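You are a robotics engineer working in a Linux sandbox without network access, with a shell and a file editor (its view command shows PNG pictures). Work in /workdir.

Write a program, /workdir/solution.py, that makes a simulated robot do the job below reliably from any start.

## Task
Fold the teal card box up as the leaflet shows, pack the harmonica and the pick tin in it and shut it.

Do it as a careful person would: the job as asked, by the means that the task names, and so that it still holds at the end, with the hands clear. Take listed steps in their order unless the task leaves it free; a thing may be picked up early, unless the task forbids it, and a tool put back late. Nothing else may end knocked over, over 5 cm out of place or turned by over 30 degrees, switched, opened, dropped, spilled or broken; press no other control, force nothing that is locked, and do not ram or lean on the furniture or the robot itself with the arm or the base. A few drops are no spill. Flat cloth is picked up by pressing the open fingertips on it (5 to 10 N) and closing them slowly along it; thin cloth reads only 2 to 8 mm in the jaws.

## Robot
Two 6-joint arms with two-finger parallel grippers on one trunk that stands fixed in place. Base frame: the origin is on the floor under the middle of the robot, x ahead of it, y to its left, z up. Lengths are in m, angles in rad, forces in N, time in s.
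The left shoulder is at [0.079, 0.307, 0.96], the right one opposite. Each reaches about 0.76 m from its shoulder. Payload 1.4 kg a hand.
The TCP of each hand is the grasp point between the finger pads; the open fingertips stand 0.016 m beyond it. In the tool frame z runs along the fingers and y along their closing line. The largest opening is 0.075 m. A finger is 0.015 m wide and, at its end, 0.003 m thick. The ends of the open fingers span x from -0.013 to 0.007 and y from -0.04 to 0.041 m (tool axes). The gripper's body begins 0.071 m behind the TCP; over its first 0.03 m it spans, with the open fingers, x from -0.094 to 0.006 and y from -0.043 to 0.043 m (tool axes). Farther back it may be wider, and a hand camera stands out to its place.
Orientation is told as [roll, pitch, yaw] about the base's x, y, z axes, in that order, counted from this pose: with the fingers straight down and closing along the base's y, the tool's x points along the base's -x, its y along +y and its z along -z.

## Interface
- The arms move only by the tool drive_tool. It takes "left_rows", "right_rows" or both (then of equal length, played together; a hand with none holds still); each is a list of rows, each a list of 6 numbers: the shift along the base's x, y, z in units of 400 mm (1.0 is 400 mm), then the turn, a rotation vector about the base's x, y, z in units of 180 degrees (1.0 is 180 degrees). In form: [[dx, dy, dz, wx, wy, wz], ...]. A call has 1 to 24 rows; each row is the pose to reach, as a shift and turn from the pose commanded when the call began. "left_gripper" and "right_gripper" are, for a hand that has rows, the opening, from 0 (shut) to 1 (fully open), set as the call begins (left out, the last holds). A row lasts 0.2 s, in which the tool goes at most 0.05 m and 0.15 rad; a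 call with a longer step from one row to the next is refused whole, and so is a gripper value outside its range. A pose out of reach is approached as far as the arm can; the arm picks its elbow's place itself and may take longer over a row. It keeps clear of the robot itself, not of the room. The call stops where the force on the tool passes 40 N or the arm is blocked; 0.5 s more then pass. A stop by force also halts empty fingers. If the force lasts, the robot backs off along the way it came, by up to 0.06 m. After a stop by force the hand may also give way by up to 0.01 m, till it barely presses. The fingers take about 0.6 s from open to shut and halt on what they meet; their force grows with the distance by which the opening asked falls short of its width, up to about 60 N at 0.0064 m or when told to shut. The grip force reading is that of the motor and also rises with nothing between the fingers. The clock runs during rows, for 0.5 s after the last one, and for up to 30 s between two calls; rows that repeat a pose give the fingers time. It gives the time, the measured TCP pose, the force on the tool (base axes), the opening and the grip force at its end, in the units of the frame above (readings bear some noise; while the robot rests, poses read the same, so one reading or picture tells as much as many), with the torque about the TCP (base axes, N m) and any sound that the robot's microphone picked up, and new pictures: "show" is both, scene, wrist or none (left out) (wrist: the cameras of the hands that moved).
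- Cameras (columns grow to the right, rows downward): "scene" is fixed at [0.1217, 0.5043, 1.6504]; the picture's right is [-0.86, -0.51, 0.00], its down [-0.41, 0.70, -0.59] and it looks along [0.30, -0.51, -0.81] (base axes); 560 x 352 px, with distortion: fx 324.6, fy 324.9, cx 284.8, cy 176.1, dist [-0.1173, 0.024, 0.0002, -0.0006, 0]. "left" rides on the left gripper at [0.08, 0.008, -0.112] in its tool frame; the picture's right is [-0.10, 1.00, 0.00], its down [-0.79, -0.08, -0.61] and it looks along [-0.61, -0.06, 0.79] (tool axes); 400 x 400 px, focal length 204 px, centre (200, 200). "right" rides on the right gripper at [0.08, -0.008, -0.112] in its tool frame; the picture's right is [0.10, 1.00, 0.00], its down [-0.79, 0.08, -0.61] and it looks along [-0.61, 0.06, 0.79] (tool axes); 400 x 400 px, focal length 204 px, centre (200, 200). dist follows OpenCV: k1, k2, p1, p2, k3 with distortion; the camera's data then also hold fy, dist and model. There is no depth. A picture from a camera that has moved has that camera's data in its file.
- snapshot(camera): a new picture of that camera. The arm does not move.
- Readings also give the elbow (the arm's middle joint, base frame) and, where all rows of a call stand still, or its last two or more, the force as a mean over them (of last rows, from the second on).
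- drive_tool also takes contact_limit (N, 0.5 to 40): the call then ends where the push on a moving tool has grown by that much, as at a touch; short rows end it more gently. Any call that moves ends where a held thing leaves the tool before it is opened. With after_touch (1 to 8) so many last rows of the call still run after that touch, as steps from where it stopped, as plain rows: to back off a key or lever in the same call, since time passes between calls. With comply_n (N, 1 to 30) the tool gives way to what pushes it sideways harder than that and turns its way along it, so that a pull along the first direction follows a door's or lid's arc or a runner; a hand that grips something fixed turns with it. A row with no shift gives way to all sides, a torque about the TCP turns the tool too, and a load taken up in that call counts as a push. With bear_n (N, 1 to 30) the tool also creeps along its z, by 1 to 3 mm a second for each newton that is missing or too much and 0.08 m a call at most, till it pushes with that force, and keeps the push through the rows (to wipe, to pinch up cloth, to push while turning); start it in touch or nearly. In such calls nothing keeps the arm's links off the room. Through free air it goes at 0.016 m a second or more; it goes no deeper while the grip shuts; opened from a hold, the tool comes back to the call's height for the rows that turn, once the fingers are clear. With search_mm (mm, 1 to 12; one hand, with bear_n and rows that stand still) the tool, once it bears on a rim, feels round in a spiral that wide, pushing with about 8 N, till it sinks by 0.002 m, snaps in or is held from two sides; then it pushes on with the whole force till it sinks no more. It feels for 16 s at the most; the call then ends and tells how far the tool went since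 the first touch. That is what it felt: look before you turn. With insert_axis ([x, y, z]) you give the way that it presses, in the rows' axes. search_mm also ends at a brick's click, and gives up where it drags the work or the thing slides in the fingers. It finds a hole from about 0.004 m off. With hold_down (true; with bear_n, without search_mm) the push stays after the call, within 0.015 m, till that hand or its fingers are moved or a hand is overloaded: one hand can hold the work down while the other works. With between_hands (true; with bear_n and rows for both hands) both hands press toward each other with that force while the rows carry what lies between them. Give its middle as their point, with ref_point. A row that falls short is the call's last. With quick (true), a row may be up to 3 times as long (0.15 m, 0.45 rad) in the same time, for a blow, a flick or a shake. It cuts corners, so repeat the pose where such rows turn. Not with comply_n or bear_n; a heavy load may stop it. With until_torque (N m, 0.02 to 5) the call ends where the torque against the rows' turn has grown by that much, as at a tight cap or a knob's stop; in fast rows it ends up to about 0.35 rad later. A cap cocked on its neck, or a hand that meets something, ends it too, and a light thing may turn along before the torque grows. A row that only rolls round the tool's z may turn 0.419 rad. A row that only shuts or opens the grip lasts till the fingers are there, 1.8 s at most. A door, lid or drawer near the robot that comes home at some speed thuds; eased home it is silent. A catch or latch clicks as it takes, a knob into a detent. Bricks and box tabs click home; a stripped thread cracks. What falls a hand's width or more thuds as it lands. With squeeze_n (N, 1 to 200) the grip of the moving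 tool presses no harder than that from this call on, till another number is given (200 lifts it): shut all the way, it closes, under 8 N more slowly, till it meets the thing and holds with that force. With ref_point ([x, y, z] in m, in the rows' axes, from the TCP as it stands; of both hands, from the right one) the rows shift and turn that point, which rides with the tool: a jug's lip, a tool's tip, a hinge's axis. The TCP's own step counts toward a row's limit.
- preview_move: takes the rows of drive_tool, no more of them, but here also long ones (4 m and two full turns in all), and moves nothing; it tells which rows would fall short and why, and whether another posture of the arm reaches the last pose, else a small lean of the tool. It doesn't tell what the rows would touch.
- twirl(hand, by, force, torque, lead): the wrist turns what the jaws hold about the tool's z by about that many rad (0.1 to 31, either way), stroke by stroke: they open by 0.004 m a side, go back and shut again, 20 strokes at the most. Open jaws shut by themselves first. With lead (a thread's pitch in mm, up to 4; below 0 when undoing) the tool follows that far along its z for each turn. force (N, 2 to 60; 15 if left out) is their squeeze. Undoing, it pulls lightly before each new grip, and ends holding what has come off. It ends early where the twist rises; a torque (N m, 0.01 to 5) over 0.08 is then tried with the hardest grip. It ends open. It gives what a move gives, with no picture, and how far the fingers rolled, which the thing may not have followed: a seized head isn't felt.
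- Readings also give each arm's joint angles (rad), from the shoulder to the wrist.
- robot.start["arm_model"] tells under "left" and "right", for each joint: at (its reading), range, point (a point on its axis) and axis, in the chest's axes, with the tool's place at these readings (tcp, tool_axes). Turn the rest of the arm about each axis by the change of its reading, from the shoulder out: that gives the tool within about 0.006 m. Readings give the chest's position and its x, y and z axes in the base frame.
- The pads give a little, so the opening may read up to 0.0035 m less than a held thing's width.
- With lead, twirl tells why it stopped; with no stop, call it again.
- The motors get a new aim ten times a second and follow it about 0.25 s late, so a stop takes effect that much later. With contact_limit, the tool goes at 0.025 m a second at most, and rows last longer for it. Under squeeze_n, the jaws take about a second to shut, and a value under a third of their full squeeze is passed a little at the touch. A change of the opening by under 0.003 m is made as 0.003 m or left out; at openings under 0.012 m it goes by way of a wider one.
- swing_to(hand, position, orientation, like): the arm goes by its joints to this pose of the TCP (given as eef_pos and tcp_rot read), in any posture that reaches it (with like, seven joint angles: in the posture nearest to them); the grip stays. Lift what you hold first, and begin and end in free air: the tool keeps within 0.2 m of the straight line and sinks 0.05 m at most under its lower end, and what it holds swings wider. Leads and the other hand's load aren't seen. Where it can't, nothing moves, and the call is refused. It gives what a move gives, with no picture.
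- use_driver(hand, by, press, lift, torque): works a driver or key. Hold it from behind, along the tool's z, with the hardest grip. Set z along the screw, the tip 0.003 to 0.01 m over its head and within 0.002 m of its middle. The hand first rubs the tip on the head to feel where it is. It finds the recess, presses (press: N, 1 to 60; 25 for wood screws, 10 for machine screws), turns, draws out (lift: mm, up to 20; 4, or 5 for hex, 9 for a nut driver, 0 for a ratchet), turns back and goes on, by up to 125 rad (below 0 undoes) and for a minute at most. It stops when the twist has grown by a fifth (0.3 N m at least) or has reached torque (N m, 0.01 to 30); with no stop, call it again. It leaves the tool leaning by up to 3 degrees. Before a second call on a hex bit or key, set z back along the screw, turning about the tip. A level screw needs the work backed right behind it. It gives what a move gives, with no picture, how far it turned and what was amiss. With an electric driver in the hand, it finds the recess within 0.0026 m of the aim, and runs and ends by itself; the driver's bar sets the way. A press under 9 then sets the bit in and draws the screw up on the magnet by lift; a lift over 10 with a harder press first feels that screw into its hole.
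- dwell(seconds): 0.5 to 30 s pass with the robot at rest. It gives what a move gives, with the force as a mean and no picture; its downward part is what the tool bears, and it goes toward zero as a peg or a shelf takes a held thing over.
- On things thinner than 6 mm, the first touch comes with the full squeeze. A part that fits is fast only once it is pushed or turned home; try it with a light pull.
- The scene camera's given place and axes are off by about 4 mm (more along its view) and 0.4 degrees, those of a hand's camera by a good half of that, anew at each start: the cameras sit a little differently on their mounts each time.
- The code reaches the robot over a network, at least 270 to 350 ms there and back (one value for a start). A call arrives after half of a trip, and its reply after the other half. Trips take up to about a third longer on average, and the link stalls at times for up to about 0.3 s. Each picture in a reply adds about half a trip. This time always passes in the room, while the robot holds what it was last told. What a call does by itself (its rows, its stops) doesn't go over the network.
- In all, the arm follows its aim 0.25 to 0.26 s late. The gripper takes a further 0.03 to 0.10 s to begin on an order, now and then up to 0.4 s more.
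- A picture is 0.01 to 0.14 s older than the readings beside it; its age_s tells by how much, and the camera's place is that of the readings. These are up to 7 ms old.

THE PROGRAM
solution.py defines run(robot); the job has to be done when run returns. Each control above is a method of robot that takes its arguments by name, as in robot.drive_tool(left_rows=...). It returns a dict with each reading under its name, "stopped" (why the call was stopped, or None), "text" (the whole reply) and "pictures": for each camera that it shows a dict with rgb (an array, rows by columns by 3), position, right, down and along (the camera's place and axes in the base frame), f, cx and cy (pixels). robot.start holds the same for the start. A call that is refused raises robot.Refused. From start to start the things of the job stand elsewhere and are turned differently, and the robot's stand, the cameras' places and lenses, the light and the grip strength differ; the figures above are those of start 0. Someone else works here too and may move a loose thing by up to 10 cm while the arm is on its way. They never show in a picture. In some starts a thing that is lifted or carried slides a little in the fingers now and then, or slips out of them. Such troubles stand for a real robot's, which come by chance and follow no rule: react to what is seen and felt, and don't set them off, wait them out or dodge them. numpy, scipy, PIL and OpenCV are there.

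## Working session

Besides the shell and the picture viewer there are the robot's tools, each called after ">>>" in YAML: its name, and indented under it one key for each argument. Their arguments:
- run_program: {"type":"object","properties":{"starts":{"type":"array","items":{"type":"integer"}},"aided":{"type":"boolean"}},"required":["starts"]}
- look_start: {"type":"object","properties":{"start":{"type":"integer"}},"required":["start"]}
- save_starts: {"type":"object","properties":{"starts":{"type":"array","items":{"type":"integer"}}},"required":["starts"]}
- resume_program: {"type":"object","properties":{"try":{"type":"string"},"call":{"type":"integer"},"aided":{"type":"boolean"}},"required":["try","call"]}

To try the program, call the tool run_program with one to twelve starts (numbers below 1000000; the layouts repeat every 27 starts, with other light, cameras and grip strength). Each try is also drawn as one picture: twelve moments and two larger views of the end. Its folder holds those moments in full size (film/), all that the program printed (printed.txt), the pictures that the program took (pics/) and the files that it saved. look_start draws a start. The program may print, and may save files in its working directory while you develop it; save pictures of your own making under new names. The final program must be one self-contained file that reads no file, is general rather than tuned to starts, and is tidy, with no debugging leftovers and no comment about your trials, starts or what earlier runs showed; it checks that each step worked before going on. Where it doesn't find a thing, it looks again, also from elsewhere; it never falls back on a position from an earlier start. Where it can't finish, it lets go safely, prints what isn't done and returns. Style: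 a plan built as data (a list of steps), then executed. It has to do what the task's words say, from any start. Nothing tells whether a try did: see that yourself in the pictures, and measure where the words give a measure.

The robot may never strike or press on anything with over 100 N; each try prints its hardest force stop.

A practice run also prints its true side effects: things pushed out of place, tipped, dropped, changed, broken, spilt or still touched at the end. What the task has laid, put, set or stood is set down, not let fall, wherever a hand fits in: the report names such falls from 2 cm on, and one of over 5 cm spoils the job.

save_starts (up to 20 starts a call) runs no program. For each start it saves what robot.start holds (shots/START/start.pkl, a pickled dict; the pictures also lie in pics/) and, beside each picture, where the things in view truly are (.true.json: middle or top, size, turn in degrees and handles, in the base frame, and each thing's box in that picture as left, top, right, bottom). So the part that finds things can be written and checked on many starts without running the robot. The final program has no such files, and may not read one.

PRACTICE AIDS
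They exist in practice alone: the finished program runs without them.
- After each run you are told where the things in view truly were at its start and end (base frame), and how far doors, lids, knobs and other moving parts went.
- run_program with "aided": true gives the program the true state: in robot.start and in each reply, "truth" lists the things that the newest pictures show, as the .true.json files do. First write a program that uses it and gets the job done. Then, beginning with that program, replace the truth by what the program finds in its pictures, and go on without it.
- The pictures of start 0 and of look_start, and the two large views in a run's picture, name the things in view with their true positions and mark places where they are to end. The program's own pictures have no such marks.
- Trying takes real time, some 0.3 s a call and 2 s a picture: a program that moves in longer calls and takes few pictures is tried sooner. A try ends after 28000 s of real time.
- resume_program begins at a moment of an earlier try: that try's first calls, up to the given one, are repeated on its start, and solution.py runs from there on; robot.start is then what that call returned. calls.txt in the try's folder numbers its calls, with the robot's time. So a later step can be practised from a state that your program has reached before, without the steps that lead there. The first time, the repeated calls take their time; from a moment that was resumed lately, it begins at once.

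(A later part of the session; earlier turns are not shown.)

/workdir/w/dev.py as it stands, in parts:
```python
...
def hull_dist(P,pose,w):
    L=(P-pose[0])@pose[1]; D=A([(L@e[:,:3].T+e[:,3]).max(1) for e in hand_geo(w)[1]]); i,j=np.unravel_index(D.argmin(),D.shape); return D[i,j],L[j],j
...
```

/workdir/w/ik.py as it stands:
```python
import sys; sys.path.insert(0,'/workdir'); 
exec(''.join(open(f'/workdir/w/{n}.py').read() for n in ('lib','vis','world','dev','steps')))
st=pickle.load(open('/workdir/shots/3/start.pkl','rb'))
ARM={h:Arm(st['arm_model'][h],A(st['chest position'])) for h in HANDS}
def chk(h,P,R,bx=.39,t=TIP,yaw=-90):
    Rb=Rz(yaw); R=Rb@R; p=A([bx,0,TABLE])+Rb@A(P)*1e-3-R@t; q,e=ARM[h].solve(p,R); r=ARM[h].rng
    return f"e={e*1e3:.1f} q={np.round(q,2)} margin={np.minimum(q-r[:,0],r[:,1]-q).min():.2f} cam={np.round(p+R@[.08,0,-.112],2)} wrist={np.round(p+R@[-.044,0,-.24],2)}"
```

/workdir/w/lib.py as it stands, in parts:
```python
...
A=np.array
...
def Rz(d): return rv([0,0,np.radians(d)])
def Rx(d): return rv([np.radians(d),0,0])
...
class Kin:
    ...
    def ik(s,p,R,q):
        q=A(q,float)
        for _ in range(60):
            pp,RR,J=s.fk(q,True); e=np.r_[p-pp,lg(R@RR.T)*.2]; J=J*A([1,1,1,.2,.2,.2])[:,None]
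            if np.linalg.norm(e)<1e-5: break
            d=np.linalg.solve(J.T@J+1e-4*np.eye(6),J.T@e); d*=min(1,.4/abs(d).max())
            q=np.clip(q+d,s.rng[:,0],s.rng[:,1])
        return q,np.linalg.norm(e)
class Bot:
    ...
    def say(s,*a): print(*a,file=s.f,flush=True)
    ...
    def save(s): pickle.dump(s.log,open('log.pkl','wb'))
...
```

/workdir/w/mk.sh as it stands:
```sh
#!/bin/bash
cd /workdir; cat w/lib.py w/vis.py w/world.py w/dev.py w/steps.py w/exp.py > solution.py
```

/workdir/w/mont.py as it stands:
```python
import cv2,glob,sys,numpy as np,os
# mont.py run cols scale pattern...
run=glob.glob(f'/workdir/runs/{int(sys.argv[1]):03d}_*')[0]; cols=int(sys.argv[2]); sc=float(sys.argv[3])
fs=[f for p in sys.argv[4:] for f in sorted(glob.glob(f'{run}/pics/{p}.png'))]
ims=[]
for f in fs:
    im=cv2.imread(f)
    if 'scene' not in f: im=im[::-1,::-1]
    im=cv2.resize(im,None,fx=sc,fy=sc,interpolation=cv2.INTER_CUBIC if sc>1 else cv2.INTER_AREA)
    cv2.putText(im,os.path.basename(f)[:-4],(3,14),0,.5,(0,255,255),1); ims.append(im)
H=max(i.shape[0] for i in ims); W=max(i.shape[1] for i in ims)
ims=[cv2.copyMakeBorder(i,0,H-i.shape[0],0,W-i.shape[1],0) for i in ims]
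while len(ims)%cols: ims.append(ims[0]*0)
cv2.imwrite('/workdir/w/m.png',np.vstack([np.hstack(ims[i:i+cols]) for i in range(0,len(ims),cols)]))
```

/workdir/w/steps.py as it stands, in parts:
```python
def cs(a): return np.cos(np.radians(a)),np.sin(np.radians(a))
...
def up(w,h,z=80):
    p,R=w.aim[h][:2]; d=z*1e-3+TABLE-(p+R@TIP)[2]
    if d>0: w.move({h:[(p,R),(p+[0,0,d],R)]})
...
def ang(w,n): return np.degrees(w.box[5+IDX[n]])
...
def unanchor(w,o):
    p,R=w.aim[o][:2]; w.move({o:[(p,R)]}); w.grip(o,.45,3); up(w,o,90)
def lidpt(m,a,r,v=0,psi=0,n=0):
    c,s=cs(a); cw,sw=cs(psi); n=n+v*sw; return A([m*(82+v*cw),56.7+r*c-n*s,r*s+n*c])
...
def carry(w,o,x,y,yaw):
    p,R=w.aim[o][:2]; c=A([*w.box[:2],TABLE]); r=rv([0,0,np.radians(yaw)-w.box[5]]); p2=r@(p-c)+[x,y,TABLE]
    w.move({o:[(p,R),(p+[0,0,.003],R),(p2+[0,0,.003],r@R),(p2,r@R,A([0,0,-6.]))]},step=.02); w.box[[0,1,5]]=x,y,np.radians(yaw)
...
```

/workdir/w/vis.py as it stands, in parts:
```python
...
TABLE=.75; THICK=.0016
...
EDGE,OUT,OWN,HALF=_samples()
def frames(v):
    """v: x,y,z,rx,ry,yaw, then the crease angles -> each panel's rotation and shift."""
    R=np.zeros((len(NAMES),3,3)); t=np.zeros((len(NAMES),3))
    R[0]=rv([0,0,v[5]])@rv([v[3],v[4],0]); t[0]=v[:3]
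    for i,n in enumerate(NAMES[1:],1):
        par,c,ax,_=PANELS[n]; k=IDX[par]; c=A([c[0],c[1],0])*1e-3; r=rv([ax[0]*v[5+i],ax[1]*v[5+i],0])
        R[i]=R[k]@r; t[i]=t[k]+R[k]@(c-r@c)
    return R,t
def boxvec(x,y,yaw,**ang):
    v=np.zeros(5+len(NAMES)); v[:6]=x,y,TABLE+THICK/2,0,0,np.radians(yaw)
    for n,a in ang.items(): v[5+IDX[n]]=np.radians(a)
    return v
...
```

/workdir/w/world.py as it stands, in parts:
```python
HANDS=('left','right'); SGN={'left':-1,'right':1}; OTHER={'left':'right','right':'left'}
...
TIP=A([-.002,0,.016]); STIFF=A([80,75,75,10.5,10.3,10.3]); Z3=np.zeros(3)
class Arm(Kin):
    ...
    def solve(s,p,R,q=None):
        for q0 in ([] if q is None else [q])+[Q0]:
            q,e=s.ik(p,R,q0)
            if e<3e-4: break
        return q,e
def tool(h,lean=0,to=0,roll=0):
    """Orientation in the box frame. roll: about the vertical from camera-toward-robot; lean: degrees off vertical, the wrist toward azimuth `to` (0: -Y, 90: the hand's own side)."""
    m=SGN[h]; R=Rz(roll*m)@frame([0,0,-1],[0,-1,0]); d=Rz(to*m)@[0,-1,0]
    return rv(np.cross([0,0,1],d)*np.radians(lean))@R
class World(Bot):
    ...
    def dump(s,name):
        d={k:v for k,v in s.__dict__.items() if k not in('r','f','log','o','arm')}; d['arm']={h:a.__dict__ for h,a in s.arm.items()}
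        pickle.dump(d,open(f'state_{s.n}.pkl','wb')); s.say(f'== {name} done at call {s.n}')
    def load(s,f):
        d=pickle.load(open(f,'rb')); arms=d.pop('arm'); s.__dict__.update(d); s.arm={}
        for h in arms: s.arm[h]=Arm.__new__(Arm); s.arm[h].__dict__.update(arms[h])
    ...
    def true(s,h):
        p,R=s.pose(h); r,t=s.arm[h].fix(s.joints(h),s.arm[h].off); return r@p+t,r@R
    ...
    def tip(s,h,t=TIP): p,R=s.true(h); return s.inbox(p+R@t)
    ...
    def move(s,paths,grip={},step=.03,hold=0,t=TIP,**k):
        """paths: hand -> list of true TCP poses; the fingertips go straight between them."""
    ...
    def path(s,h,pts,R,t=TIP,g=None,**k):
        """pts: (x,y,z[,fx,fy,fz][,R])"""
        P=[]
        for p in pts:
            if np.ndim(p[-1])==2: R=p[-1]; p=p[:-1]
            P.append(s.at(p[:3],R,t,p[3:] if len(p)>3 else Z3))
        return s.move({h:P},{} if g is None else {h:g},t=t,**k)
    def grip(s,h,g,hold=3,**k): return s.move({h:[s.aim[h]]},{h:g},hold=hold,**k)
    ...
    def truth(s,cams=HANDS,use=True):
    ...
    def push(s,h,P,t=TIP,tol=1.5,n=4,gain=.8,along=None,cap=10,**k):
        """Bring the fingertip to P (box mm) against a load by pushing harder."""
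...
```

View /workdir/runs/047_start3/film.png

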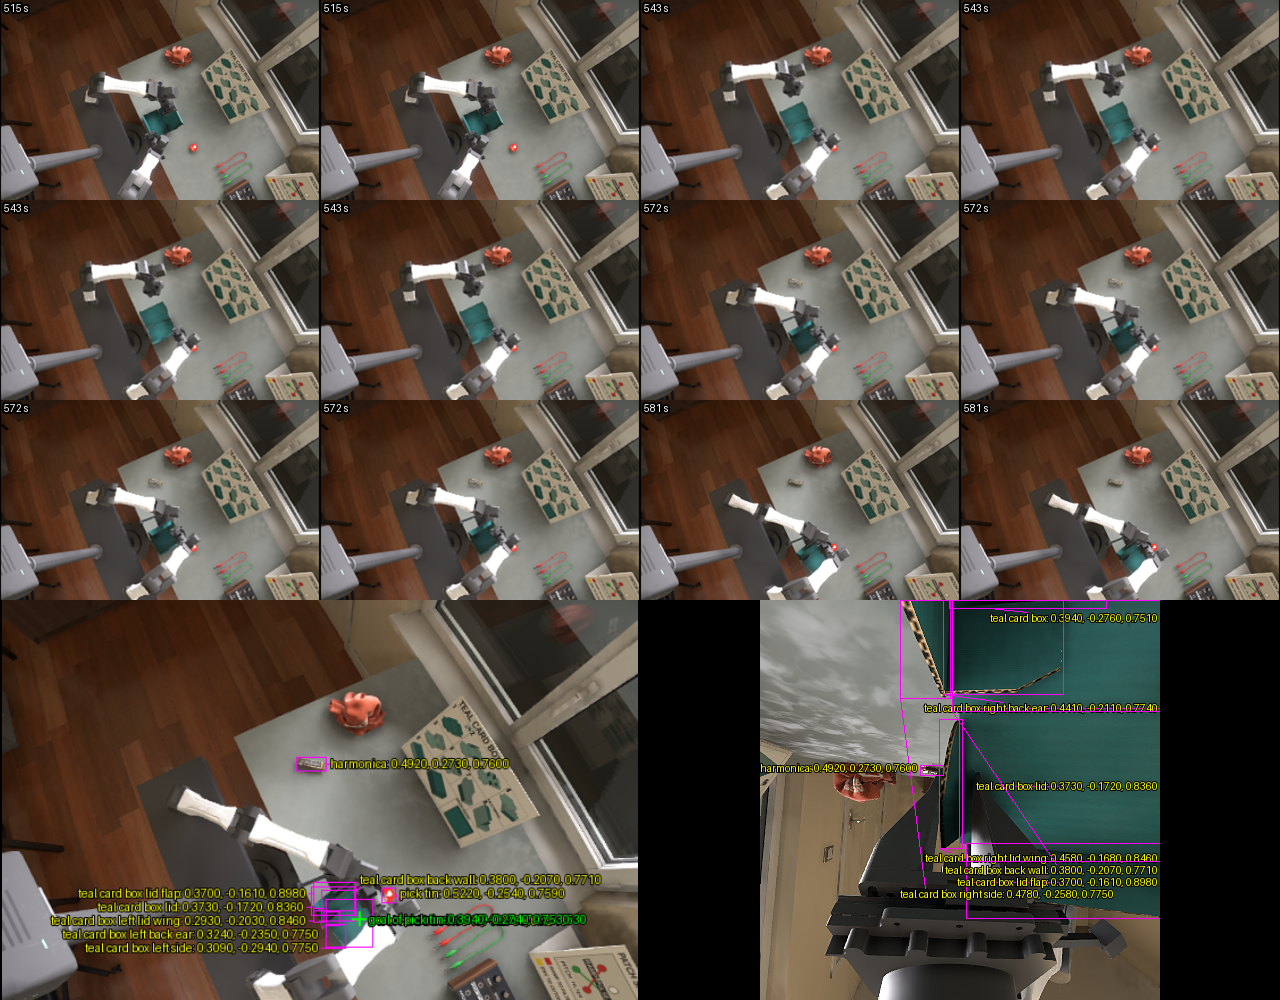

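```bash
cd /workdir && w/L 047 80; w/L 046 60; cat runs/047_start3/printed.txt | tail -30
```

```text
/workdir/runs/047_start3
#334 l -4,190,145 e -4,2,0 F 1,0,2 w30.0 
   T rs=92 lf=58 wt=90 iw=89 fw=89 llw=83 bw=44 rlw=83 lfe=90 lbe=86 ls=89 ([0.381, -0.058, 0.751], -1.0, 0)
#336 l -3,130,117 e -0,-1,28 F 1,4,9 w30.3 
   T lf=60 rs=92 l=3 wt=90 fw=89 llw=83 rlw=83 bw=63 lbe=88 ls=89 ([0.38, -0.059, 0.751], -1.0, 0)
#338 l -3,140,82 e -3,0,1 F 0,1,0 w0.0 
   T lf=60 rs=92 wt=90 iw=89 fw=89 llw=83 rlw=83 bw=48 lbe=86 ls=89 ([0.38, -0.059, 0.751], -1.0, 0)
#340 l -4,126,91 e -4,1,-5 F 0,0,-1 w48.6 
   T rs=92 l=2 lf=60 wt=90 fw=89 llw=83 rlw=83 bw=65 lbe=88 ls=89 ([0.38, -0.059, 0.751], -1.0, 0)
#342 l -2,174,142 e -2,-1,-2 F -0,-1,-2 w48.6 
   T lf=60 rs=92 wt=90 iw=89 fw=89 llw=83 rlw=83 bw=46 lfe=90 lbe=86 ls=89 ([0.38, -0.059, 0.751], -1.0, 0)
== pinched done at call 343
#344 l -1,168,89 e -1,3,2 F 1,0,1 w0.0 
   T lf=60 rs=92 wt=90 iw=89 fw=89 llw=83 rlw=83 bw=46 lfe=90 lbe=86 ls=89 ([0.38, -0.058, 0.751], -1.0, 0)
#346 l 0,57,139 e -0,5,-2 F -6,4,-1 w0.0 
   T lf=60 rs=92 l=5 wt=90 iw=89 fw=89 rlw=83 llw=83 bw=87 lbe=89 ls=89 ([0.38, -0.058, 0.751], -1.0, 0)
#348 l -0,33,134 e -0,7,2 F 0,3,-1 w0.0 
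   T lf=60 rs=92 l=16 rlw=83 wt=90 iw=89 fw=89 llw=83 bw=90 ls=89 ([0.38, -0.058, 0.751], -1.0, 0)
   tip [ -0.  30. 135.]
#350 l -3,27,118 e -1,7,2 F 4,-1,1 w0.0 
   T lf=60 l=22 rs=92 rlw=83 wt=90 iw=89 fw=89 llw=83 bw=90 ls=89 ([0.38, -0.059, 0.751], -1.0, 0)
   tip [ -3.  25. 119.]
== over done at call 351
#352 r 86,-20,38 e 9,1,12 F 2,-1,0 w2.0 
#353 r 84,-21,34 e 7,1,7 F -0,-1,1 w22.0 
   T lf=60 rs=92 l=10 rlw=83 bw=65 llw=83 iw=89 wt=90 fw=89 lfe=90 ls=89 ([0.386, -0.136, 0.751], 4.0, 0)
#355 r 68,-29,81 e -0,1,-6 F -0,0,-1 w22.0 
   T lf=60 l=10 rs=92 wt=90 rlw=83 llw=83 iw=89 fw=89 bw=58 lbe=87 lfe=90 ls=89 rbe=88 ([0.375, -0.153, 0.751], 0.0, 0)
  !! hands 17 0 [-105.   -3.  -54.]
#358 l -4,19,100 e -1,4,3 F -4,6,0 w0.0 
   T rlw=83 lf=60 l=10 rbe=88 llw=83 rs=92 bw=56 lbe=87 wt=90 iw=89 fw=89 ls=89 ([0.373, -0.261, 0.751], 1.0, 0)
   tip [  0. 124. 101.]
  !! hands -17 0 [ -29.    2. -125.]
  !! reach left [  2. 108. 135.] 3.6 [0.86 1.3  0.24 1.38 1.4  0.87]
  !! reach left [ -0.  55. 130.] 33.1 [0.92 1.15 0.61 1.11 1.43 0.96]
  !! reach left [ -2.   1. 126.] 62.8 [0.98 1.17 0.62 1.03 1.46 1.04]
#361 l -3,118,99 e 3,106,23 F -2,5,2 w0.0  left hand out of reach, approached as far as the arm can: row 2 (row 2: the arm can't take that pose from this posture; short by 0.012 m and 0.0 rad)
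           ~~~~~~^^^^^^^^^^^^^^^^^^^^^^^^^^^^^^^^^^^^^^^^^^
  File "solution.py", line 448, in move
    return _move(s,paths,grip,**k)
  File "solution.py", line 353, in move
    return s.rows({h:s.toread(h,v+[v[-1]]*hold) for h,v in out.items()},grip,**k)
           ~~~~~~^^^^^^^^^^^^^^^^^^^^^^^^^^^^^^^^^^^^^^^^^^^^^^^^^^^^^^^^^^^^^^^^
  File "solution.py", line 82, in rows
    if 'out of reach' in o['text']: s.save(); raise RuntimeError('stopped')
/workdir/runs/046_start3
#319 l -148,50,196 e 2,-0,-4 F 2,6,1 w22.0 
#320 r 78,26,26 e -13,11,19 F -1,-4,9 w8.7 
#321 r 51,-52,28 e 0,-1,2 F -0,-2,1 w8.7 
#322 r 52,-51,27 e 1,1,1 F -0,-1,2 w33.7 
#323 r 52,-52,85 e 1,-1,-5 F -0,1,-2 w33.7 
#324 r 109,-32,108 e -1,-2,-2 F -1,6,-1 w33.7 
   T rs=89 wt=90 rbe=86 fw=89 rlw=83 bw=45 ls=89 llw=83 lbe=86 lf=58 rfe=90 ([0.439, -0.026, 0.751], -89.0, 0)
#327 r 82,-23,38 e -5,8,12 F 1,-1,4 w29.7 
#328 r 82,-23,37 e -4,9,11 F 0,-0,3 w2.0 
#329 r 99,-3,35 e -17,38,40 F 2,-3,15 w2.0 
#330 r 88,-1,35 e 5,35,37 F -0,-2,11 w2.0 
#331 r 82,3,36 e 15,23,35 F 1,-0,9 w2.0 
   T rfe=90 rs=92 wt=90 iw=89 fw=89 rbe=88 lf=58 bw=44 lfe=90 rlw=83 lbe=86 ls=89 llw=83 ([0.381, -0.058, 0.751], -1.0, 0)
== turned done at call 333
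#334 l 9,153,72 e -1,-0,3 F -1,1,0 w0.0 
   T lf=58 rs=92 wt=90 rlw=83 iw=89 fw=89 llw=83 bw=44 lfe=90 ls=89 ([0.381, -0.058, 0.751], -1.0, 0)
#336 l 8,56,120 e -3,4,-0 F -4,4,2 w0.0 
   T lf=58 l=5 rs=92 wt=90 rlw=83 iw=89 fw=89 llw=83 bw=88 lbe=90 lfe=90 ls=89 ([0.38, -0.058, 0.751], -1.0, 0)
== upright done at call 337
#338 l 9,33,117 e -2,9,-2 F -4,5,0 w0.0 
   T l=19 lf=58 rs=92 rlw=83 wt=90 fw=89 llw=83 bw=91 ls=89 ([0.38, -0.058, 0.751], -1.0, 0)
   tip [  8.  30. 118.]
  !! hands 27 0 [-181.  -21.  -95.]
#340 l 9,28,110 e -0,17,4 F -3,5,1 w0.0 
   T l=23 rs=92 lf=58 rlw=83 wt=90 fw=89 llw=83 bw=90 ls=89 ([0.38, -0.059, 0.751], -1.0, 0)
   tip [  9.  27. 112.]
  !! hands 25 0 [-171.  -21.  -91.]
#342 l 9,29,110 e 0,23,13 F 1,4,8 w0.0 
   T l=23 rs=92 lf=58 rlw=83 wt=90 fw=89 llw=83 bw=90 ls=89 ([0.38, -0.059, 0.751], -1.0, 0)
   tip [  9.  26. 111.]
  !! hands 26 0 [-163.  -22.  -85.]
#344 l 9,30,103 e 1,28,17 F 1,7,10 w0.0 
   T l=23 rs=92 lf=58 rlw=83 wt=90 fw=89 bw=90 llw=83 ls=89 ([0.38, -0.059, 0.751], -1.0, 0)
   tip [  9.  28. 104.]
== over done at call 345
   T l=23 rs=92 lf=58 rlw=83 wt=90 fw=89 bw=90 llw=83 ls=89 ([0.38, -0.06, 0.751], -1.0, 0)
Traceback (most recent call last):
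  File "solution.py", line 639, in run
    shut(w); w.truth(['right','scene'])
    ~~~~^^^
  File "solution.py", line 633, in shut
    w.path(h,[over(b,F,V)],None,t,step=.015); w.truth(); w.say('   tip',np.round(w.tip(h,t)))
    ~~~~~~^^^^^^^^^^^^^^^^^^^^^^^^^^^^^^^^^^
  File "solution.py", line 360, in path
    return s.move({h:P},{} if g is None else {h:g},t=t,**k)
           ~~~~~~^^^^^^^^^^^^^^^^^^^^^^^^^^^^^^^^^^^^^^^^^^
  File "solution.py", line 448, in move
    return _move(s,paths,grip,**k)
  File "solution.py", line 353, in move
    return s.rows({h:s.toread(h,v+[v[-1]]*hold) for h,v in out.items()},grip,**k)
           ~~~~~~^^^^^^^^^^^^^^^^^^^^^^^^^^^^^^^^^^^^^^^^^^^^^^^^^^^^^^^^^^^^^^^^
  File "solution.py", line 82, in rows
    if 'out of reach' in o['text']: s.save(); raise RuntimeError('stopped')
                                              ^^^^^^^^^^^^^^^^^^^^^^^^^^^^^
RuntimeError: stopped
```

```bash
cd /workdir && cat > w/c.py <<'E'
exec(open('/workdir/w/ik.py').read())
def ck(h,P,R,t,yaw,c):
    Rb=Rz(yaw); R=Rb@R; p=A([*c,TABLE])+Rb@A(P)*1e-3-R@t; q,e=ARM[h].solve(p,R); r=ARM[h].rng
    return f"e={e*1e3:.1f} m={np.minimum(q-r[:,0],r[:,1]-q).min():.2f}@{np.minimum(q-r[:,0],r[:,1]-q).argmin()} camx={(p+R@[.08,0,-.112])[0]:.2f} wx={(p+R@[-.044,0,-.24])[0]:.2f}"
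tf=A([-.002,-.0405,.016])
print(ARM['left'].rng)
for yaw,c in ((-60,(.37,0)),(-45,(.37,0)),(-45,(.37,-.03)),(-35,(.37,-.03))):
    print(yaw,c)
    print(' anchor',ck('right',(54,-53,34),tool('right',52,90,90),TIP,yaw,c))
    for s in (0,20):
      for P,l in (((0,145,72),50),((0,57,112),45),((0,11,93),45),((0,-7,70),25),((0,-15,48),8)):
        print(' left',s,P,ck('left',P,Rx(-l)@tool('left',s,90,90),tf,yaw,c))
    for ro in (90,-90):
      for P in ((0,-55,100),(0,-44,55)): print(' push',ro,P,ck('right',P,Rx(45)@tool('right',0,90,ro),TIP,yaw,c))
# clearance of the anchor from the closing lid
for X,z,l in ((54,26,44),(54,34,52),(58,38,52),(50,36,58)):
    R=tool('right',l,90,90); pose=(A([X,-53.2,z])*1e-3+[0,0,TABLE]-R@TIP,R); out=[]
    for b in (80,70,60,50,40,30,25):
        v=boxvec(0,0,0,rs=90,ls=90,bw=90,l=90-b,lf=58,rlw=85,llw=85); Rf,t=frames(v); E=np.einsum('nij,nj->ni',Rf[OWN],EDGE)+t[OWN]
        k=np.isin(OWN,[IDX[n] for n in ('l','lf','rlw')]); out.append(round(hull_dist(E[k],pose,.0087)[0]*1e3))
    print(X,z,l,out)
E
python3 w/c.py
```

```text
[[-2.5831  3.0194]
 [-1.5359  2.0595]
 [ 0.0349  3.0543]
 [-1.5359  1.5359]
 [ 0.0349  3.1067]
 [-2.0595  2.0595]]
-60 (0.37, 0)
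 anchor e=0.0 m=0.20@5 camx=0.43 wx=0.44
 left 0 (0, 145, 72) e=115.5 m=0.00@3 camx=0.56 wx=0.71
 left 0 (0, 57, 112) e=95.2 m=0.00@3 camx=0.48 wx=0.62
 left 0 (0, 11, 93) e=120.1 m=0.07@3 camx=0.44 wx=0.58
 left 0 (0, -7, 70) e=1.6 m=0.00@3 camx=0.40 wx=0.51
 left 0 (0, -15, 48) e=0.0 m=0.37@3 camx=0.37 wx=0.44
 left 20 (0, 145, 72) e=56.2 m=0.00@3 camx=0.52 wx=0.66
 left 20 (0, 57, 112) e=48.6 m=0.00@3 camx=0.44 wx=0.58
 left 20 (0, 11, 93) e=0.0 m=0.27@3 camx=0.40 wx=0.54
 left 20 (0, -7, 70) e=0.0 m=0.71@3 camx=0.37 wx=0.46
 left 20 (0, -15, 48) e=0.0 m=0.97@3 camx=0.34 wx=0.40
 push 90 (0, -55, 100) e=0.0 m=0.56@2 camx=0.28 wx=0.14
 push 90 (0, -44, 55) e=0.0 m=0.55@2 camx=0.29 wx=0.15
 push -90 (0, -55, 100) e=0.0 m=0.30@5 camx=0.20 wx=0.19
 push -90 (0, -44, 55) e=0.0 m=0.31@5 camx=0.21 wx=0.20
-45 (0.37, 0)
 anchor e=33.7 m=0.00@5 camx=0.48 wx=0.50
 left 0 (0, 145, 72) e=77.8 m=0.00@3 camx=0.50 wx=0.66
 left 0 (0, 57, 112) e=56.0 m=0.00@3 camx=0.44 wx=0.59
 left 0 (0, 11, 93) e=30.5 m=0.00@3 camx=0.40 wx=0.56
 left 0 (0, -7, 70) e=0.0 m=0.30@3 camx=0.37 wx=0.50
 left 0 (0, -15, 48) e=0.0 m=0.46@3 camx=0.34 wx=0.44
 left 20 (0, 145, 72) e=26.4 m=0.00@3 camx=0.46 wx=0.60
 left 20 (0, 57, 112) e=0.0 m=0.51@3 camx=0.39 wx=0.52
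 left 20 (0, 11, 93) e=0.0 m=0.69@4 camx=0.36 wx=0.49
 left 20 (0, -7, 70) e=0.0 m=0.97@3 camx=0.33 wx=0.43
 left 20 (0, -15, 48) e=0.0 m=1.08@3 camx=0.31 wx=0.38
 push 90 (0, -55, 100) e=0.0 m=0.43@2 camx=0.33 wx=0.17
 push 90 (0, -44, 55) e=0.0 m=0.43@2 camx=0.33 wx=0.18
 push -90 (0, -55, 100) e=0.0 m=0.44@2 camx=0.21 wx=0.23
 push -90 (0, -44, 55) e=0.0 m=0.44@2 camx=0.22 wx=0.24
-45 (0.37, -0.03)
 anchor e=50.5 m=0.00@5 camx=0.48 wx=0.50
 left 0 (0, 145, 72) e=72.0 m=0.00@3 camx=0.50 wx=0.66
 left 0 (0, 57, 112) e=51.4 m=0.00@3 camx=0.44 wx=0.59
 left 0 (0, 11, 93) e=56.7 m=0.00@3 camx=0.40 wx=0.56
 left 0 (0, -7, 70) e=0.0 m=0.24@3 camx=0.37 wx=0.50
 left 0 (0, -15, 48) e=0.0 m=0.38@3 camx=0.34 wx=0.44
 left 20 (0, 145, 72) e=9.6 m=0.00@3 camx=0.46 wx=0.60
 left 20 (0, 57, 112) e=0.0 m=0.56@3 camx=0.39 wx=0.52
 left 20 (0, 11, 93) e=0.0 m=0.70@4 camx=0.36 wx=0.49
 left 20 (0, -7, 70) e=0.0 m=0.97@3 camx=0.33 wx=0.43
 left 20 (0, -15, 48) e=0.0 m=1.04@3 camx=0.31 wx=0.38
 push 90 (0, -55, 100) e=0.0 m=0.34@2 camx=0.33 wx=0.17
 push 90 (0, -44, 55) e=0.0 m=0.33@2 camx=0.33 wx=0.18
 push -90 (0, -55, 100) e=0.0 m=0.39@2 camx=0.21 wx=0.23
 push -90 (0, -44, 55) e=0.0 m=0.38@2 camx=0.22 wx=0.24
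-35 (0.37, -0.03)
 anchor e=75.9 m=0.00@3 camx=0.51 wx=0.53
 left 0 (0, 145, 72) e=92.2 m=0.05@3 camx=0.46 wx=0.61
 left 0 (0, 57, 112) e=0.0 m=0.05@3 camx=0.40 wx=0.56
 left 0 (0, 11, 93) e=0.0 m=0.29@3 camx=0.38 wx=0.53
 left 0 (0, -7, 70) e=0.0 m=0.44@3 camx=0.35 wx=0.48
 left 0 (0, -15, 48) e=0.0 m=0.45@3 camx=0.33 wx=0.44
 left 20 (0, 145, 72) e=0.0 m=0.59@3 camx=0.41 wx=0.54
 left 20 (0, 57, 112) e=0.0 m=0.71@4 camx=0.36 wx=0.48
 left 20 (0, 11, 93) e=0.0 m=0.74@4 camx=0.33 wx=0.46
 left 20 (0, -7, 70) e=0.0 m=1.11@4 camx=0.31 wx=0.41
 left 20 (0, -15, 48) e=0.0 m=1.09@3 camx=0.29 wx=0.37
 push 90 (0, -55, 100) e=0.0 m=0.30@5 camx=0.35 wx=0.20
 push 90 (0, -44, 55) e=0.0 m=0.31@5 camx=0.36 wx=0.21
 push -90 (0, -55, 100) e=0.0 m=0.48@2 camx=0.22 wx=0.27
 push -90 (0, -44, 55) e=0.0 m=0.47@2 camx=0.23 wx=0.28
54 26 44 [15, -4, -5, -7, -7, -5, -5]
54 34 52 [15, 4, 5, 4, 2, -3, -6]
58 38 52 [15, 9, 8, 7, 5, -1, -4]
50 36 58 [15, 10, 10, 7, 4, -1, -4]
```

```bash
cd /workdir && cat > w/c.py <<'E'
exec(open('/workdir/w/ik.py').read())
def ck(h,P,R,t,yaw,c):
    Rb=Rz(yaw); R=Rb@R; p=A([*c,TABLE])+Rb@A(P)*1e-3-R@t; q,e=ARM[h].solve(p,R); r=ARM[h].rng
    return f"e={e*1e3:.1f} m={np.minimum(q-r[:,0],r[:,1]-q).min():.2f}@{np.minimum(q-r[:,0],r[:,1]-q).argmin()} camx={(p+R@[.08,0,-.112])[0]:.2f} wx={(p+R@[-.044,0,-.24])[0]:.2f}"
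tf=A([-.002,-.0405,.016])
for yaw,c in ((0,(.44,.02)),(0,(.44,-.02)),(-10,(.44,0))):
    print(yaw,c)
    print(' anchor',ck('right',(-56,-53,36),tool('left',52,90,90),TIP,yaw,c))
    for s in (0,15):
      for P,l in (((0,145,72),50),((0,57,112),45),((0,11,93),45),((0,-7,70),25),((0,-15,48),8)):
        print(' left',s,P,ck('left',P,Rx(-l)@tool('left',s,90,90),tf,yaw,c))
    for ro in (-90,):
      for P in ((0,-55,100),(0,-44,55)): print(' push',ro,P,ck('right',P,Rx(45)@tool('right',0,90,ro),TIP,yaw,c))
E
python3 w/c.py
cat > w/exp.py <<'E'
def run(robot):
    w=World(robot); w.load('/workdir/runs/046_start3/state_333.pkl')
    h,o='left','right'
    p,R=w.aim[o][:2]; w.aim[o]=w.true(o); w.move({o:[w.aim[o]]})
    carry(w,o,.44,.01,0); w.move({o:[w.true(o)]}); w.grip(o,.4); up(w,o,100); w.truth(HANDS+('scene',))
    R=tool('left',52,90,90)
    w.path(o,[(-56,-53.2,100),(-56,-53.2,36)],R,g=.4); w.grip(o,0,4); w.path(o,[(-56,-53.2,36,0,0,-4)],R); w.truth()
    w.dump('anchored')
    O=lambda a:Rx(-a)@tool(h,10,90,90); a0=ang(w,'bw'); t=A([-.002,-.0405,.016])
    def back(a,F,n=0):
        P=lidpt(1,a,115,n=-n); c,s=cs(a); return (0,P[1],P[2],0,-F*s,F*c,O(50))
    def over(b,F,u=68):
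        c,s=cs(b); return (0,56.7-u*c+s,47.3+u*s+c,0,-F*s,-F*c,O(np.interp(b,(0,20,45,60),(10,27,47,50))))
    w.path(h,[(0,180,170,O(45)),back(a0,0,18)],None,t,g=1); w.truth([h])
    w.path(h,[back(a,1.5) for a in np.linspace(a0+5,90,4)],None,t,step=.02); w.truth([h])
    for b in (75,60,50,42):
        w.path(h,[over(b,4.5)],None,t,step=.015); w.truth([h]); w.say('   tip',np.round(w.tip(h,t)),np.round(over(b,0)[:3]))
    w.truth()
    w.dump('over'); w.save()
E
w/mk.sh
```

```text
0 (0.44, 0.02)
 anchor e=0.0 m=0.79@2 camx=0.23 wx=0.21
 left 0 (0, 145, 72) e=0.0 m=0.67@4 camx=0.36 wx=0.48
 left 0 (0, 57, 112) e=0.0 m=0.76@4 camx=0.36 wx=0.48
 left 0 (0, 11, 93) e=0.0 m=0.78@4 camx=0.36 wx=0.48
 left 0 (0, -7, 70) e=0.0 m=0.79@3 camx=0.36 wx=0.48
 left 0 (0, -15, 48) e=0.0 m=0.55@3 camx=0.36 wx=0.48
 left 15 (0, 145, 72) e=0.0 m=0.67@4 camx=0.33 wx=0.41
 left 15 (0, 57, 112) e=0.0 m=0.85@4 camx=0.33 wx=0.41
 left 15 (0, 11, 93) e=0.0 m=0.91@4 camx=0.33 wx=0.41
 left 15 (0, -7, 70) e=0.0 m=1.22@3 camx=0.33 wx=0.41
 left 15 (0, -15, 48) e=0.0 m=0.97@3 camx=0.33 wx=0.41
 push -90 (0, -55, 100) e=0.0 m=0.80@4 camx=0.36 wx=0.48
 push -90 (0, -44, 55) e=0.0 m=0.80@4 camx=0.36 wx=0.48
0 (0.44, -0.02)
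 anchor e=0.0 m=0.64@2 camx=0.23 wx=0.21
 left 0 (0, 145, 72) e=0.0 m=0.66@4 camx=0.36 wx=0.48
 left 0 (0, 57, 112) e=0.0 m=0.78@4 camx=0.36 wx=0.48
 left 0 (0, 11, 93) e=0.0 m=0.81@4 camx=0.36 wx=0.48
 left 0 (0, -7, 70) e=0.0 m=0.78@3 camx=0.36 wx=0.48
 left 0 (0, -15, 48) e=0.0 m=0.47@3 camx=0.36 wx=0.48
 left 15 (0, 145, 72) e=0.0 m=0.71@4 camx=0.33 wx=0.41
 left 15 (0, 57, 112) e=0.0 m=0.90@4 camx=0.33 wx=0.41
 left 15 (0, 11, 93) e=0.0 m=0.97@4 camx=0.33 wx=0.41
 left 15 (0, -7, 70) e=0.0 m=1.20@3 camx=0.33 wx=0.41
 left 15 (0, -15, 48) e=0.0 m=0.90@3 camx=0.33 wx=0.41
 push -90 (0, -55, 100) e=0.0 m=0.78@4 camx=0.36 wx=0.48
 push -90 (0, -44, 55) e=0.0 m=0.78@4 camx=0.36 wx=0.48
-10 (0.44, 0)
 anchor e=0.0 m=0.75@4 camx=0.23 wx=0.20
 left 0 (0, 145, 72) e=0.0 m=0.40@3 camx=0.41 wx=0.55
 left 0 (0, 57, 112) e=0.0 m=0.58@3 camx=0.39 wx=0.53
 left 0 (0, 11, 93) e=0.0 m=0.75@3 camx=0.38 wx=0.52
 left 0 (0, -7, 70) e=0.0 m=0.62@3 camx=0.37 wx=0.51
 left 0 (0, -15, 48) e=0.0 m=0.43@3 camx=0.37 wx=0.49
 left 15 (0, 145, 72) e=0.0 m=0.65@4 camx=0.37 wx=0.48
 left 15 (0, 57, 112) e=0.0 m=0.79@4 camx=0.36 wx=0.46
 left 15 (0, 11, 93) e=0.0 m=0.84@4 camx=0.35 wx=0.45
 left 15 (0, -7, 70) e=0.0 m=1.11@3 camx=0.34 wx=0.44
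 left 15 (0, -15, 48) e=0.0 m=0.91@3 camx=0.34 wx=0.43
 push -90 (0, -55, 100) e=0.0 m=0.85@4 camx=0.33 wx=0.44
 push -90 (0, -44, 55) e=0.0 m=0.86@4 camx=0.34 wx=0.44
```

>>> resume_program:
  try: "046_start3"
  call: 333
  aided: true

```text
start 3: the program ran to its end; ended at 578 s after 27 calls; force stops 0; side effects: gift box front is still touched; gift box inner is still touched; gift box lid is still touched; gift box flap is still touched; picture: runs/048_start3/film.png
truly, at the start (base frame, m): teal card box middle [0.485, -0.059, 0.751], turned -90.0 degrees; harmonica middle [0.492, 0.273, 0.76], turned 141.0 degrees; teal card box inside top [0.487, -0.059, 0.753], turned -90.0 degrees; pick tin middle [0.522, -0.254, 0.759], turned -83.0 degrees; teal card box right front ear middle [0.402, -0.168, 0.751], turned to -0.0 degrees (shut 90.0, open 0.0); red plug middle [0.612, -0.483, 0.757], turned 90.0 degrees; red plug middle [0.612, -0.441, 0.757], turned 90.0 degrees; green plug middle [0.612, -0.524, 0.757], turned 90.0 degrees; green plug middle [0.612, -0.566, 0.757], turned 90.0 degrees
truly, at the end (base frame, m): teal card box middle [0.445, -0.009, 0.751], turned -5.0 degrees; pick tin middle [0.522, -0.254, 0.759], turned -83.0 degrees; teal card box left front ear middle [0.383, -0.057, 0.775], turned to 89.6 degrees (shut 90.0, open 0.0); teal card box lid middle [0.448, 0.025, 0.845], turned to 24.4 degrees (shut 90.0, open 0.0); teal card box left side middle [0.358, -0.002, 0.775], turned to 89.3 degrees (shut 90.0, open 0.0); teal card box back wall middle [0.45, 0.047, 0.775], turned to 90.5 degrees (shut 90.0, open 0.0); teal card box wall top middle [0.44, -0.062, 0.799], turned to 90.2 degrees (shut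 90.0, open 0.0); teal card box inner wall middle [0.44, -0.059, 0.775], turned to 90.3 degrees (shut 90.0, open 0.0); teal card box front wall middle [0.44, -0.066, 0.775], turned to 89.5 degrees (shut 90.0, open 0.0); teal card box left lid wing middle [0.363, 0.016, 0.841], turned to 83.4 degrees (shut 90.0, open 0.0); teal card box left back ear middle [0.389, 0.049, 0.775], turned to 90.1 degrees (shut 90.0, open 0.0); teal card box lid flap middle [0.444, -0.015, 0.897], turned to 50.7 degrees (shut 90.0, open 0.0); teal card box right lid wing middle [0.53, 0.002, 0.841], turned to 82.6 degrees (shut 90.0, open 0.0); teal card box right side middle [0.53, -0.017, 0.775], turned to 91.6 degrees (shut 90.0, open 0.0); orange t-shirt middle [0.735, 0.369, 0.784], its own corners (two of the hem, then the upper outer ends) [[0.814, 0.373, 0.751], [0.744, 0.361, 0.751], [0.681, 0.464, 0.751], [0.788, 0.307, 0.751]], the middle of its top edge [0.654, 0.381, 0.76], 17% lying open
truly, parts that move: teal card box right front ear turns from 90 (shut) to 0 (open) degrees: -0 at the start, -0 to -0 on the way, -0 at the end; teal card box right side turns from 90 (shut) to 0 (open) degrees: 91.6 at the start, 91.6 to 91.6 on the way, 91.6 at the end; teal card box wall top turns from 90 (shut) to 0 (open) degrees: 90.4 at the start, 90.2 to 90.4 on the way, 90.2 at the end; teal card box inner wall turns from 90 (shut) to 0 (open) degrees: 88.8 at the start, 88.8 to 90.3 on the way, 90.3 at the end; teal card box front wall turns from 90 (shut) to 0 (open) degrees: 89.4 at the start, 89.4 to 90.5 on the way, 89.5 at the end; teal card box lid flap turns from 90 (shut) to 0 (open) degrees: 58.5 at the start, 50.7 to 58.5 on the way, 50.7 at the end; teal card box back wall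 turns from 90 (shut) to 0 (open) degrees: 44.1 at the start, 43.6 to 90.6 on the way, 90.5 at the end; teal card box left front ear turns from 90 (shut) to 0 (open) degrees: 89.6 at the start, 89.6 to 90 on the way, 89.6 at the end
```

```bash
cd /workdir && w/L
```

```text
/workdir/runs/048_start3
#334 r 87,-21,39 e 1,2,3 F 1,0,-1 w2.0 
#335 r 141,45,36 e 15,13,36 F -6,-2,7 w2.0 
#336 r 83,-24,39 e 0,1,3 F 6,1,-2 w2.0 
#337 r 82,-24,38 e -0,1,2 F 2,0,1 w30.0 
#338 r 82,-25,95 e -1,0,-5 F -1,-1,-1 w30.0 
   T rs=92 lf=58 wt=90 iw=89 fw=89 rbe=88 llw=83 rlw=83 lfe=90 bw=44 lbe=86 ([0.436, 0.007, 0.751], 0.0, 0)
#342 r -57,-51,36 e -1,2,0 F 0,0,2 w30.0 
#343 r -57,-52,35 e -1,2,-0 F 1,1,0 w8.8 
#344 r -57,-53,35 e 13,11,16 F -1,-4,6 w8.8 
   T lfe=90 ls=89 wt=90 iw=90 fw=90 lf=58 lbe=86 llw=83 bw=44 rs=92 rbe=88 ([0.436, 0.007, 0.752], 0.0, 0)
== anchored done at call 346
#347 l 0,181,36 e 0,3,0 F -5,-1,2 w75.0 
   T lfe=90 ls=89 wt=90 iw=90 fw=90 lf=58 lbe=86 llw=83 rlw=83 bw=44 rbe=88 ([0.436, 0.007, 0.752], 0.0, 0)
#349 l -2,82,82 e -1,4,-5 F 0,1,-1 w74.9 
   T lfe=90 l=4 ls=89 wt=90 iw=90 fw=90 bw=88 lf=58 llw=83 lbe=89 rbe=90 rlw=83 rs=92 ([0.436, 0.007, 0.752], 0.0, 0)
#351 l -4,60,85 e 2,5,0 F 2,2,1 w74.9 
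   T lfe=90 l=15 ls=89 wt=90 iw=90 fw=90 bw=91 lf=58 lbe=90 llw=83 rbe=90 rlw=83 rs=92 ([0.436, 0.007, 0.752], 0.0, 1)
   tip [ -5.  35. 117.] [  0.  40. 113.]
#353 l -0,52,78 e 6,10,6 F 1,6,5 w74.8 
   T lfe=90 l=23 ls=89 bw=91 wt=90 iw=90 fw=90 llw=83 lbe=90 lf=54 rbe=90 rlw=83 rs=92 ([0.437, 0.005, 0.752], -1.0, 0)
   tip [ -3.  28. 110.] [  0.  24. 107.]
#355 l 3,47,78 e 10,12,15 F -2,8,5 w74.9 
   T lfe=90 l=24 ls=89 bw=91 wt=90 iw=90 fw=90 llw=83 lbe=90 lf=52 rbe=90 rlw=83 rs=92 ([0.441, -0.001, 0.751], -3.0, 0)
   tip [ -3.  27. 109.] [  0.  14. 100.]
#357 l 3,47,79 e 11,15,23 F -6,10,7 w74.8 
   T lfe=90 l=24 ls=89 bw=91 wt=90 iw=90 fw=90 llw=83 lbe=90 lf=51 rbe=90 rlw=83 rs=92 ([0.445, -0.009, 0.751], -5.0, 0)
   tip [ -3.  27. 108.] [ 0.  7. 94.]
   T lfe=90 l=24 ls=89 bw=90 wt=90 iw=90 fw=90 llw=83 lbe=90 lf=51 rbe=90 rlw=83 rs=92 ([0.445, -0.009, 0.751], -5.0, 0)
== over done at call 360
```

```bash
cd /workdir && ls runs/048_start3/pics; python3 w/mont.py 48 3 1.1 '*' ; python3 - <<'E'
import cv2
im=cv2.imread('/workdir/runs/048_start3/film.png'); cv2.imwrite('/workdir/w/m2.png',im[600:])
E
```

```text
402_right.json
402_right.png
408_left.json
408_left.png
409_right.json
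409_right.png
410_scene.json
410_scene.png
414_left.json
414_left.png
415_right.json
415_right.png
417_left.json
417_left.png
419_left.json
419_left.png
421_left.json
421_left.png
423_left.json
423_left.png
425_left.json
425_left.png
427_left.json
427_left.png
428_left.json
428_left.png
429_right.json
429_right.png
```

View /workdir/w/m2.png

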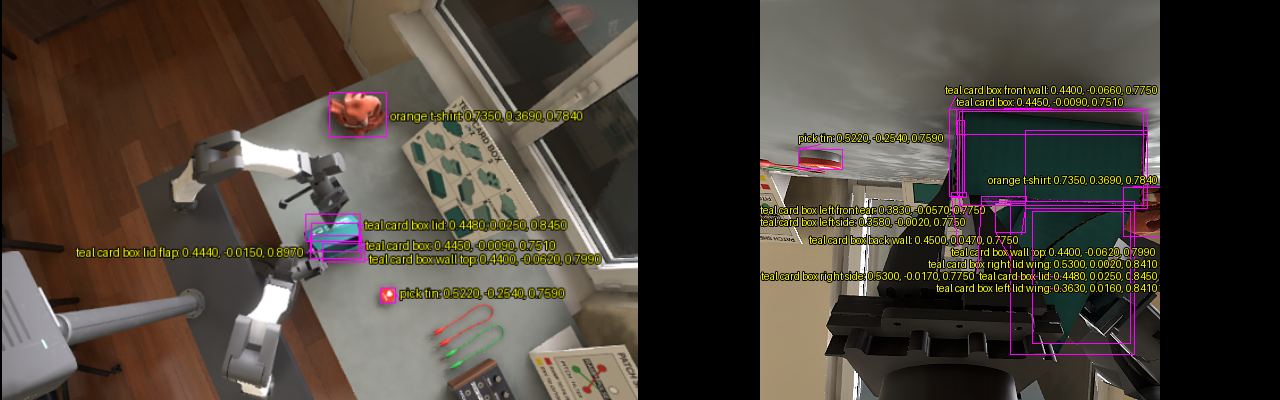

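```bash
cd /workdir && cat > w/b.py <<'E'
exec(open('/workdir/w/ik.py').read())
class R_: pass
def world(run,state):
    w=World.__new__(World); w.load(f'/workdir/runs/{run}/state_{state}.pkl'); w.log=pickle.load(open(f'/workdir/runs/{run}/log.pkl','rb')); return w
if __name__=='__main__':
  for run,state in (('048_start3',360),('046_start3',345)):
    w=world(run,state)
    for what,o,cmd in w.log:
        if 'alltruth' not in o: continue
        w.o=o; T=o['alltruth']
        d={''.join(x[0] for x in n.split()[3:]):t['now'] for n,t in T.items() if 'now' in t and 'teal' in n}
        if d.get('l',0)<10: continue
        b=T['teal card box']; v=w.box.copy(); v[:2]=b['centre'][:2]; v[5]=np.radians(b['yaw'])
        for k,a in d.items(): v[5+IDX[k]]=np.radians(a)
        Rf,t=frames(v); E=np.einsum('nij,nj->ni',Rf[OWN],EDGE)+t[OWN]
        pose=w.true('right'); k=np.isin(OWN,[IDX[n] for n in ('lf',)]); dd,L,j=hull_dist(E[k],pose,o['right_width'])
        print(run,d['l'],d.get('lf'),round(dd*1e3),np.round(L*1e3),np.round(np.degrees(np.arccos(-pose[1][2,2]))))
        Lall=(E[k]-pose[0])@pose[1]*1e3
    print(np.round(Lall[::3]))
E
python3 w/b.py
```

```text
048_start3 15.4 58.5 6 [-91.  47. -67.] 52.0
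048_start3 23.1 54.2 7 [-81.  47. -64.] 52.0
048_start3 23.8 52.3 8 [-82.  46. -63.] 52.0
048_start3 24.4 50.7 9 [-81.  48. -62.] 52.0
048_start3 24.4 50.7 9 [-81.  48. -62.] 52.0
[[-170.   58.   58.]
 [-170.   48.   53.]
 [-170.   38.   49.]
 [-170.   28.   44.]
 [-163.   25.   34.]
 [-155.   26.   24.]
 [-148.   26.   15.]
 [-141.   26.    5.]
 [-133.   26.   -4.]
 [-126.   27.  -13.]
 [-119.   27.  -23.]
 [-111.   27.  -32.]
 [-104.   28.  -42.]
 [ -97.   28.  -51.]
 [ -88.   32.  -61.]
 [ -84.   42.  -61.]
 [ -80.   52.  -62.]
 [ -76.   62.  -62.]
 [ -82.   65.  -53.]
 [ -89.   65.  -44.]
 [ -97.   65.  -35.]
 [-104.   64.  -25.]
 [-111.   64.  -16.]
 [-119.   64.   -6.]
 [-126.   63.    3.]
 [-133.   63.   12.]
 [-141.   63.   22.]
 [-148.   63.   31.]
 [-155.   62.   40.]
 [-163.   62.   50.]]
046_start3 18.7 58.5 21 [-101.   61.  -50.] 53.0
046_start3 22.9 58.5 18 [-92.  57. -53.] 53.0
046_start3 22.9 58.4 18 [-92.  57. -53.] 53.0
046_start3 23.1 58.5 18 [-92.  57. -53.] 53.0
046_start3 23.1 58.5 17 [-91.  57. -54.] 53.0
[[-107.    6.  -23.]
 [-102.   10.  -32.]
 [ -97.   13.  -41.]
 [ -92.   16.  -50.]
 [ -91.   29.  -53.]
 [ -91.   41.  -54.]
 [ -91.   53.  -54.]
 [ -92.   65.  -54.]
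 [ -92.   77.  -54.]
 [ -92.   89.  -54.]
 [ -93.  101.  -54.]
 [ -93.  112.  -55.]
 [ -93.  124.  -55.]
 [ -94.  136.  -55.]
 [ -96.  149.  -52.]
 [-101.  152.  -43.]
 [-106.  156.  -34.]
 [-111.  159.  -25.]
 [-113.  148.  -22.]
 [-112.  136.  -21.]
 [-112.  124.  -21.]
 [-112.  112.  -21.]
 [-111.  100.  -21.]
 [-111.   89.  -21.]
 [-111.   77.  -21.]
 [-110.   65.  -20.]
 [-110.   53.  -20.]
 [-110.   41.  -20.]
 [-109.   29.  -20.]
 [-109.   17.  -20.]]
```

```bash
cd /workdir && cat > w/exp.py <<'E'
def run(robot):
    w=World(robot); w.load('/workdir/runs/048_start3/state_346.pkl')
    h,o='left','right'
    carry(w,o,.385,0,0); unanchor(w,o); w.truth(HANDS+('scene',))
    R=Rx(50)@tool(o,0,90,-90)
    w.path(o,[(86.5,-20,110),(86.5,-10,60)],R,g=0); w.push(o,(86.5,-10,58)); w.path(o,[(86.5,-10,48),(86.5,-10,48,0,0,-14)],R); w.truth()
    w.dump('anchored')
    O=lambda a:Rx(-a)@tool(h,5,90,90); a0=ang(w,'bw'); t=A([-.002,-.0405,.016]); X=55
    def back(a,F,n=0):
        P=lidpt(1,a,115,n=-n); c,s=cs(a); return (X,P[1],P[2],0,-F*s,F*c,O(50))
    def over(b,F,u=68):
        c,s=cs(b); return (X,56.7-u*c+s,47.3+u*s+c,0,-F*s,-F*c,O(np.interp(b,(0,20,45,60),(10,27,47,50))))
    w.path(h,[(X,180,170,O(45)),back(a0,0,18)],None,t,g=1); w.truth([h])
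    w.path(h,[back(a,1.5) for a in np.linspace(a0+5,90,4)],None,t,step=.02); w.truth([h])
    for b in (75,60,50,44):
        w.path(h,[over(b,4.5)],None,t,step=.015); w.truth([h]); w.say('   tip',np.round(w.tip(h,t)),np.round(over(b,0)[:3]))
    w.truth()
    w.dump('over'); w.save()
E
w/mk.sh
```

```text
(no output)
```

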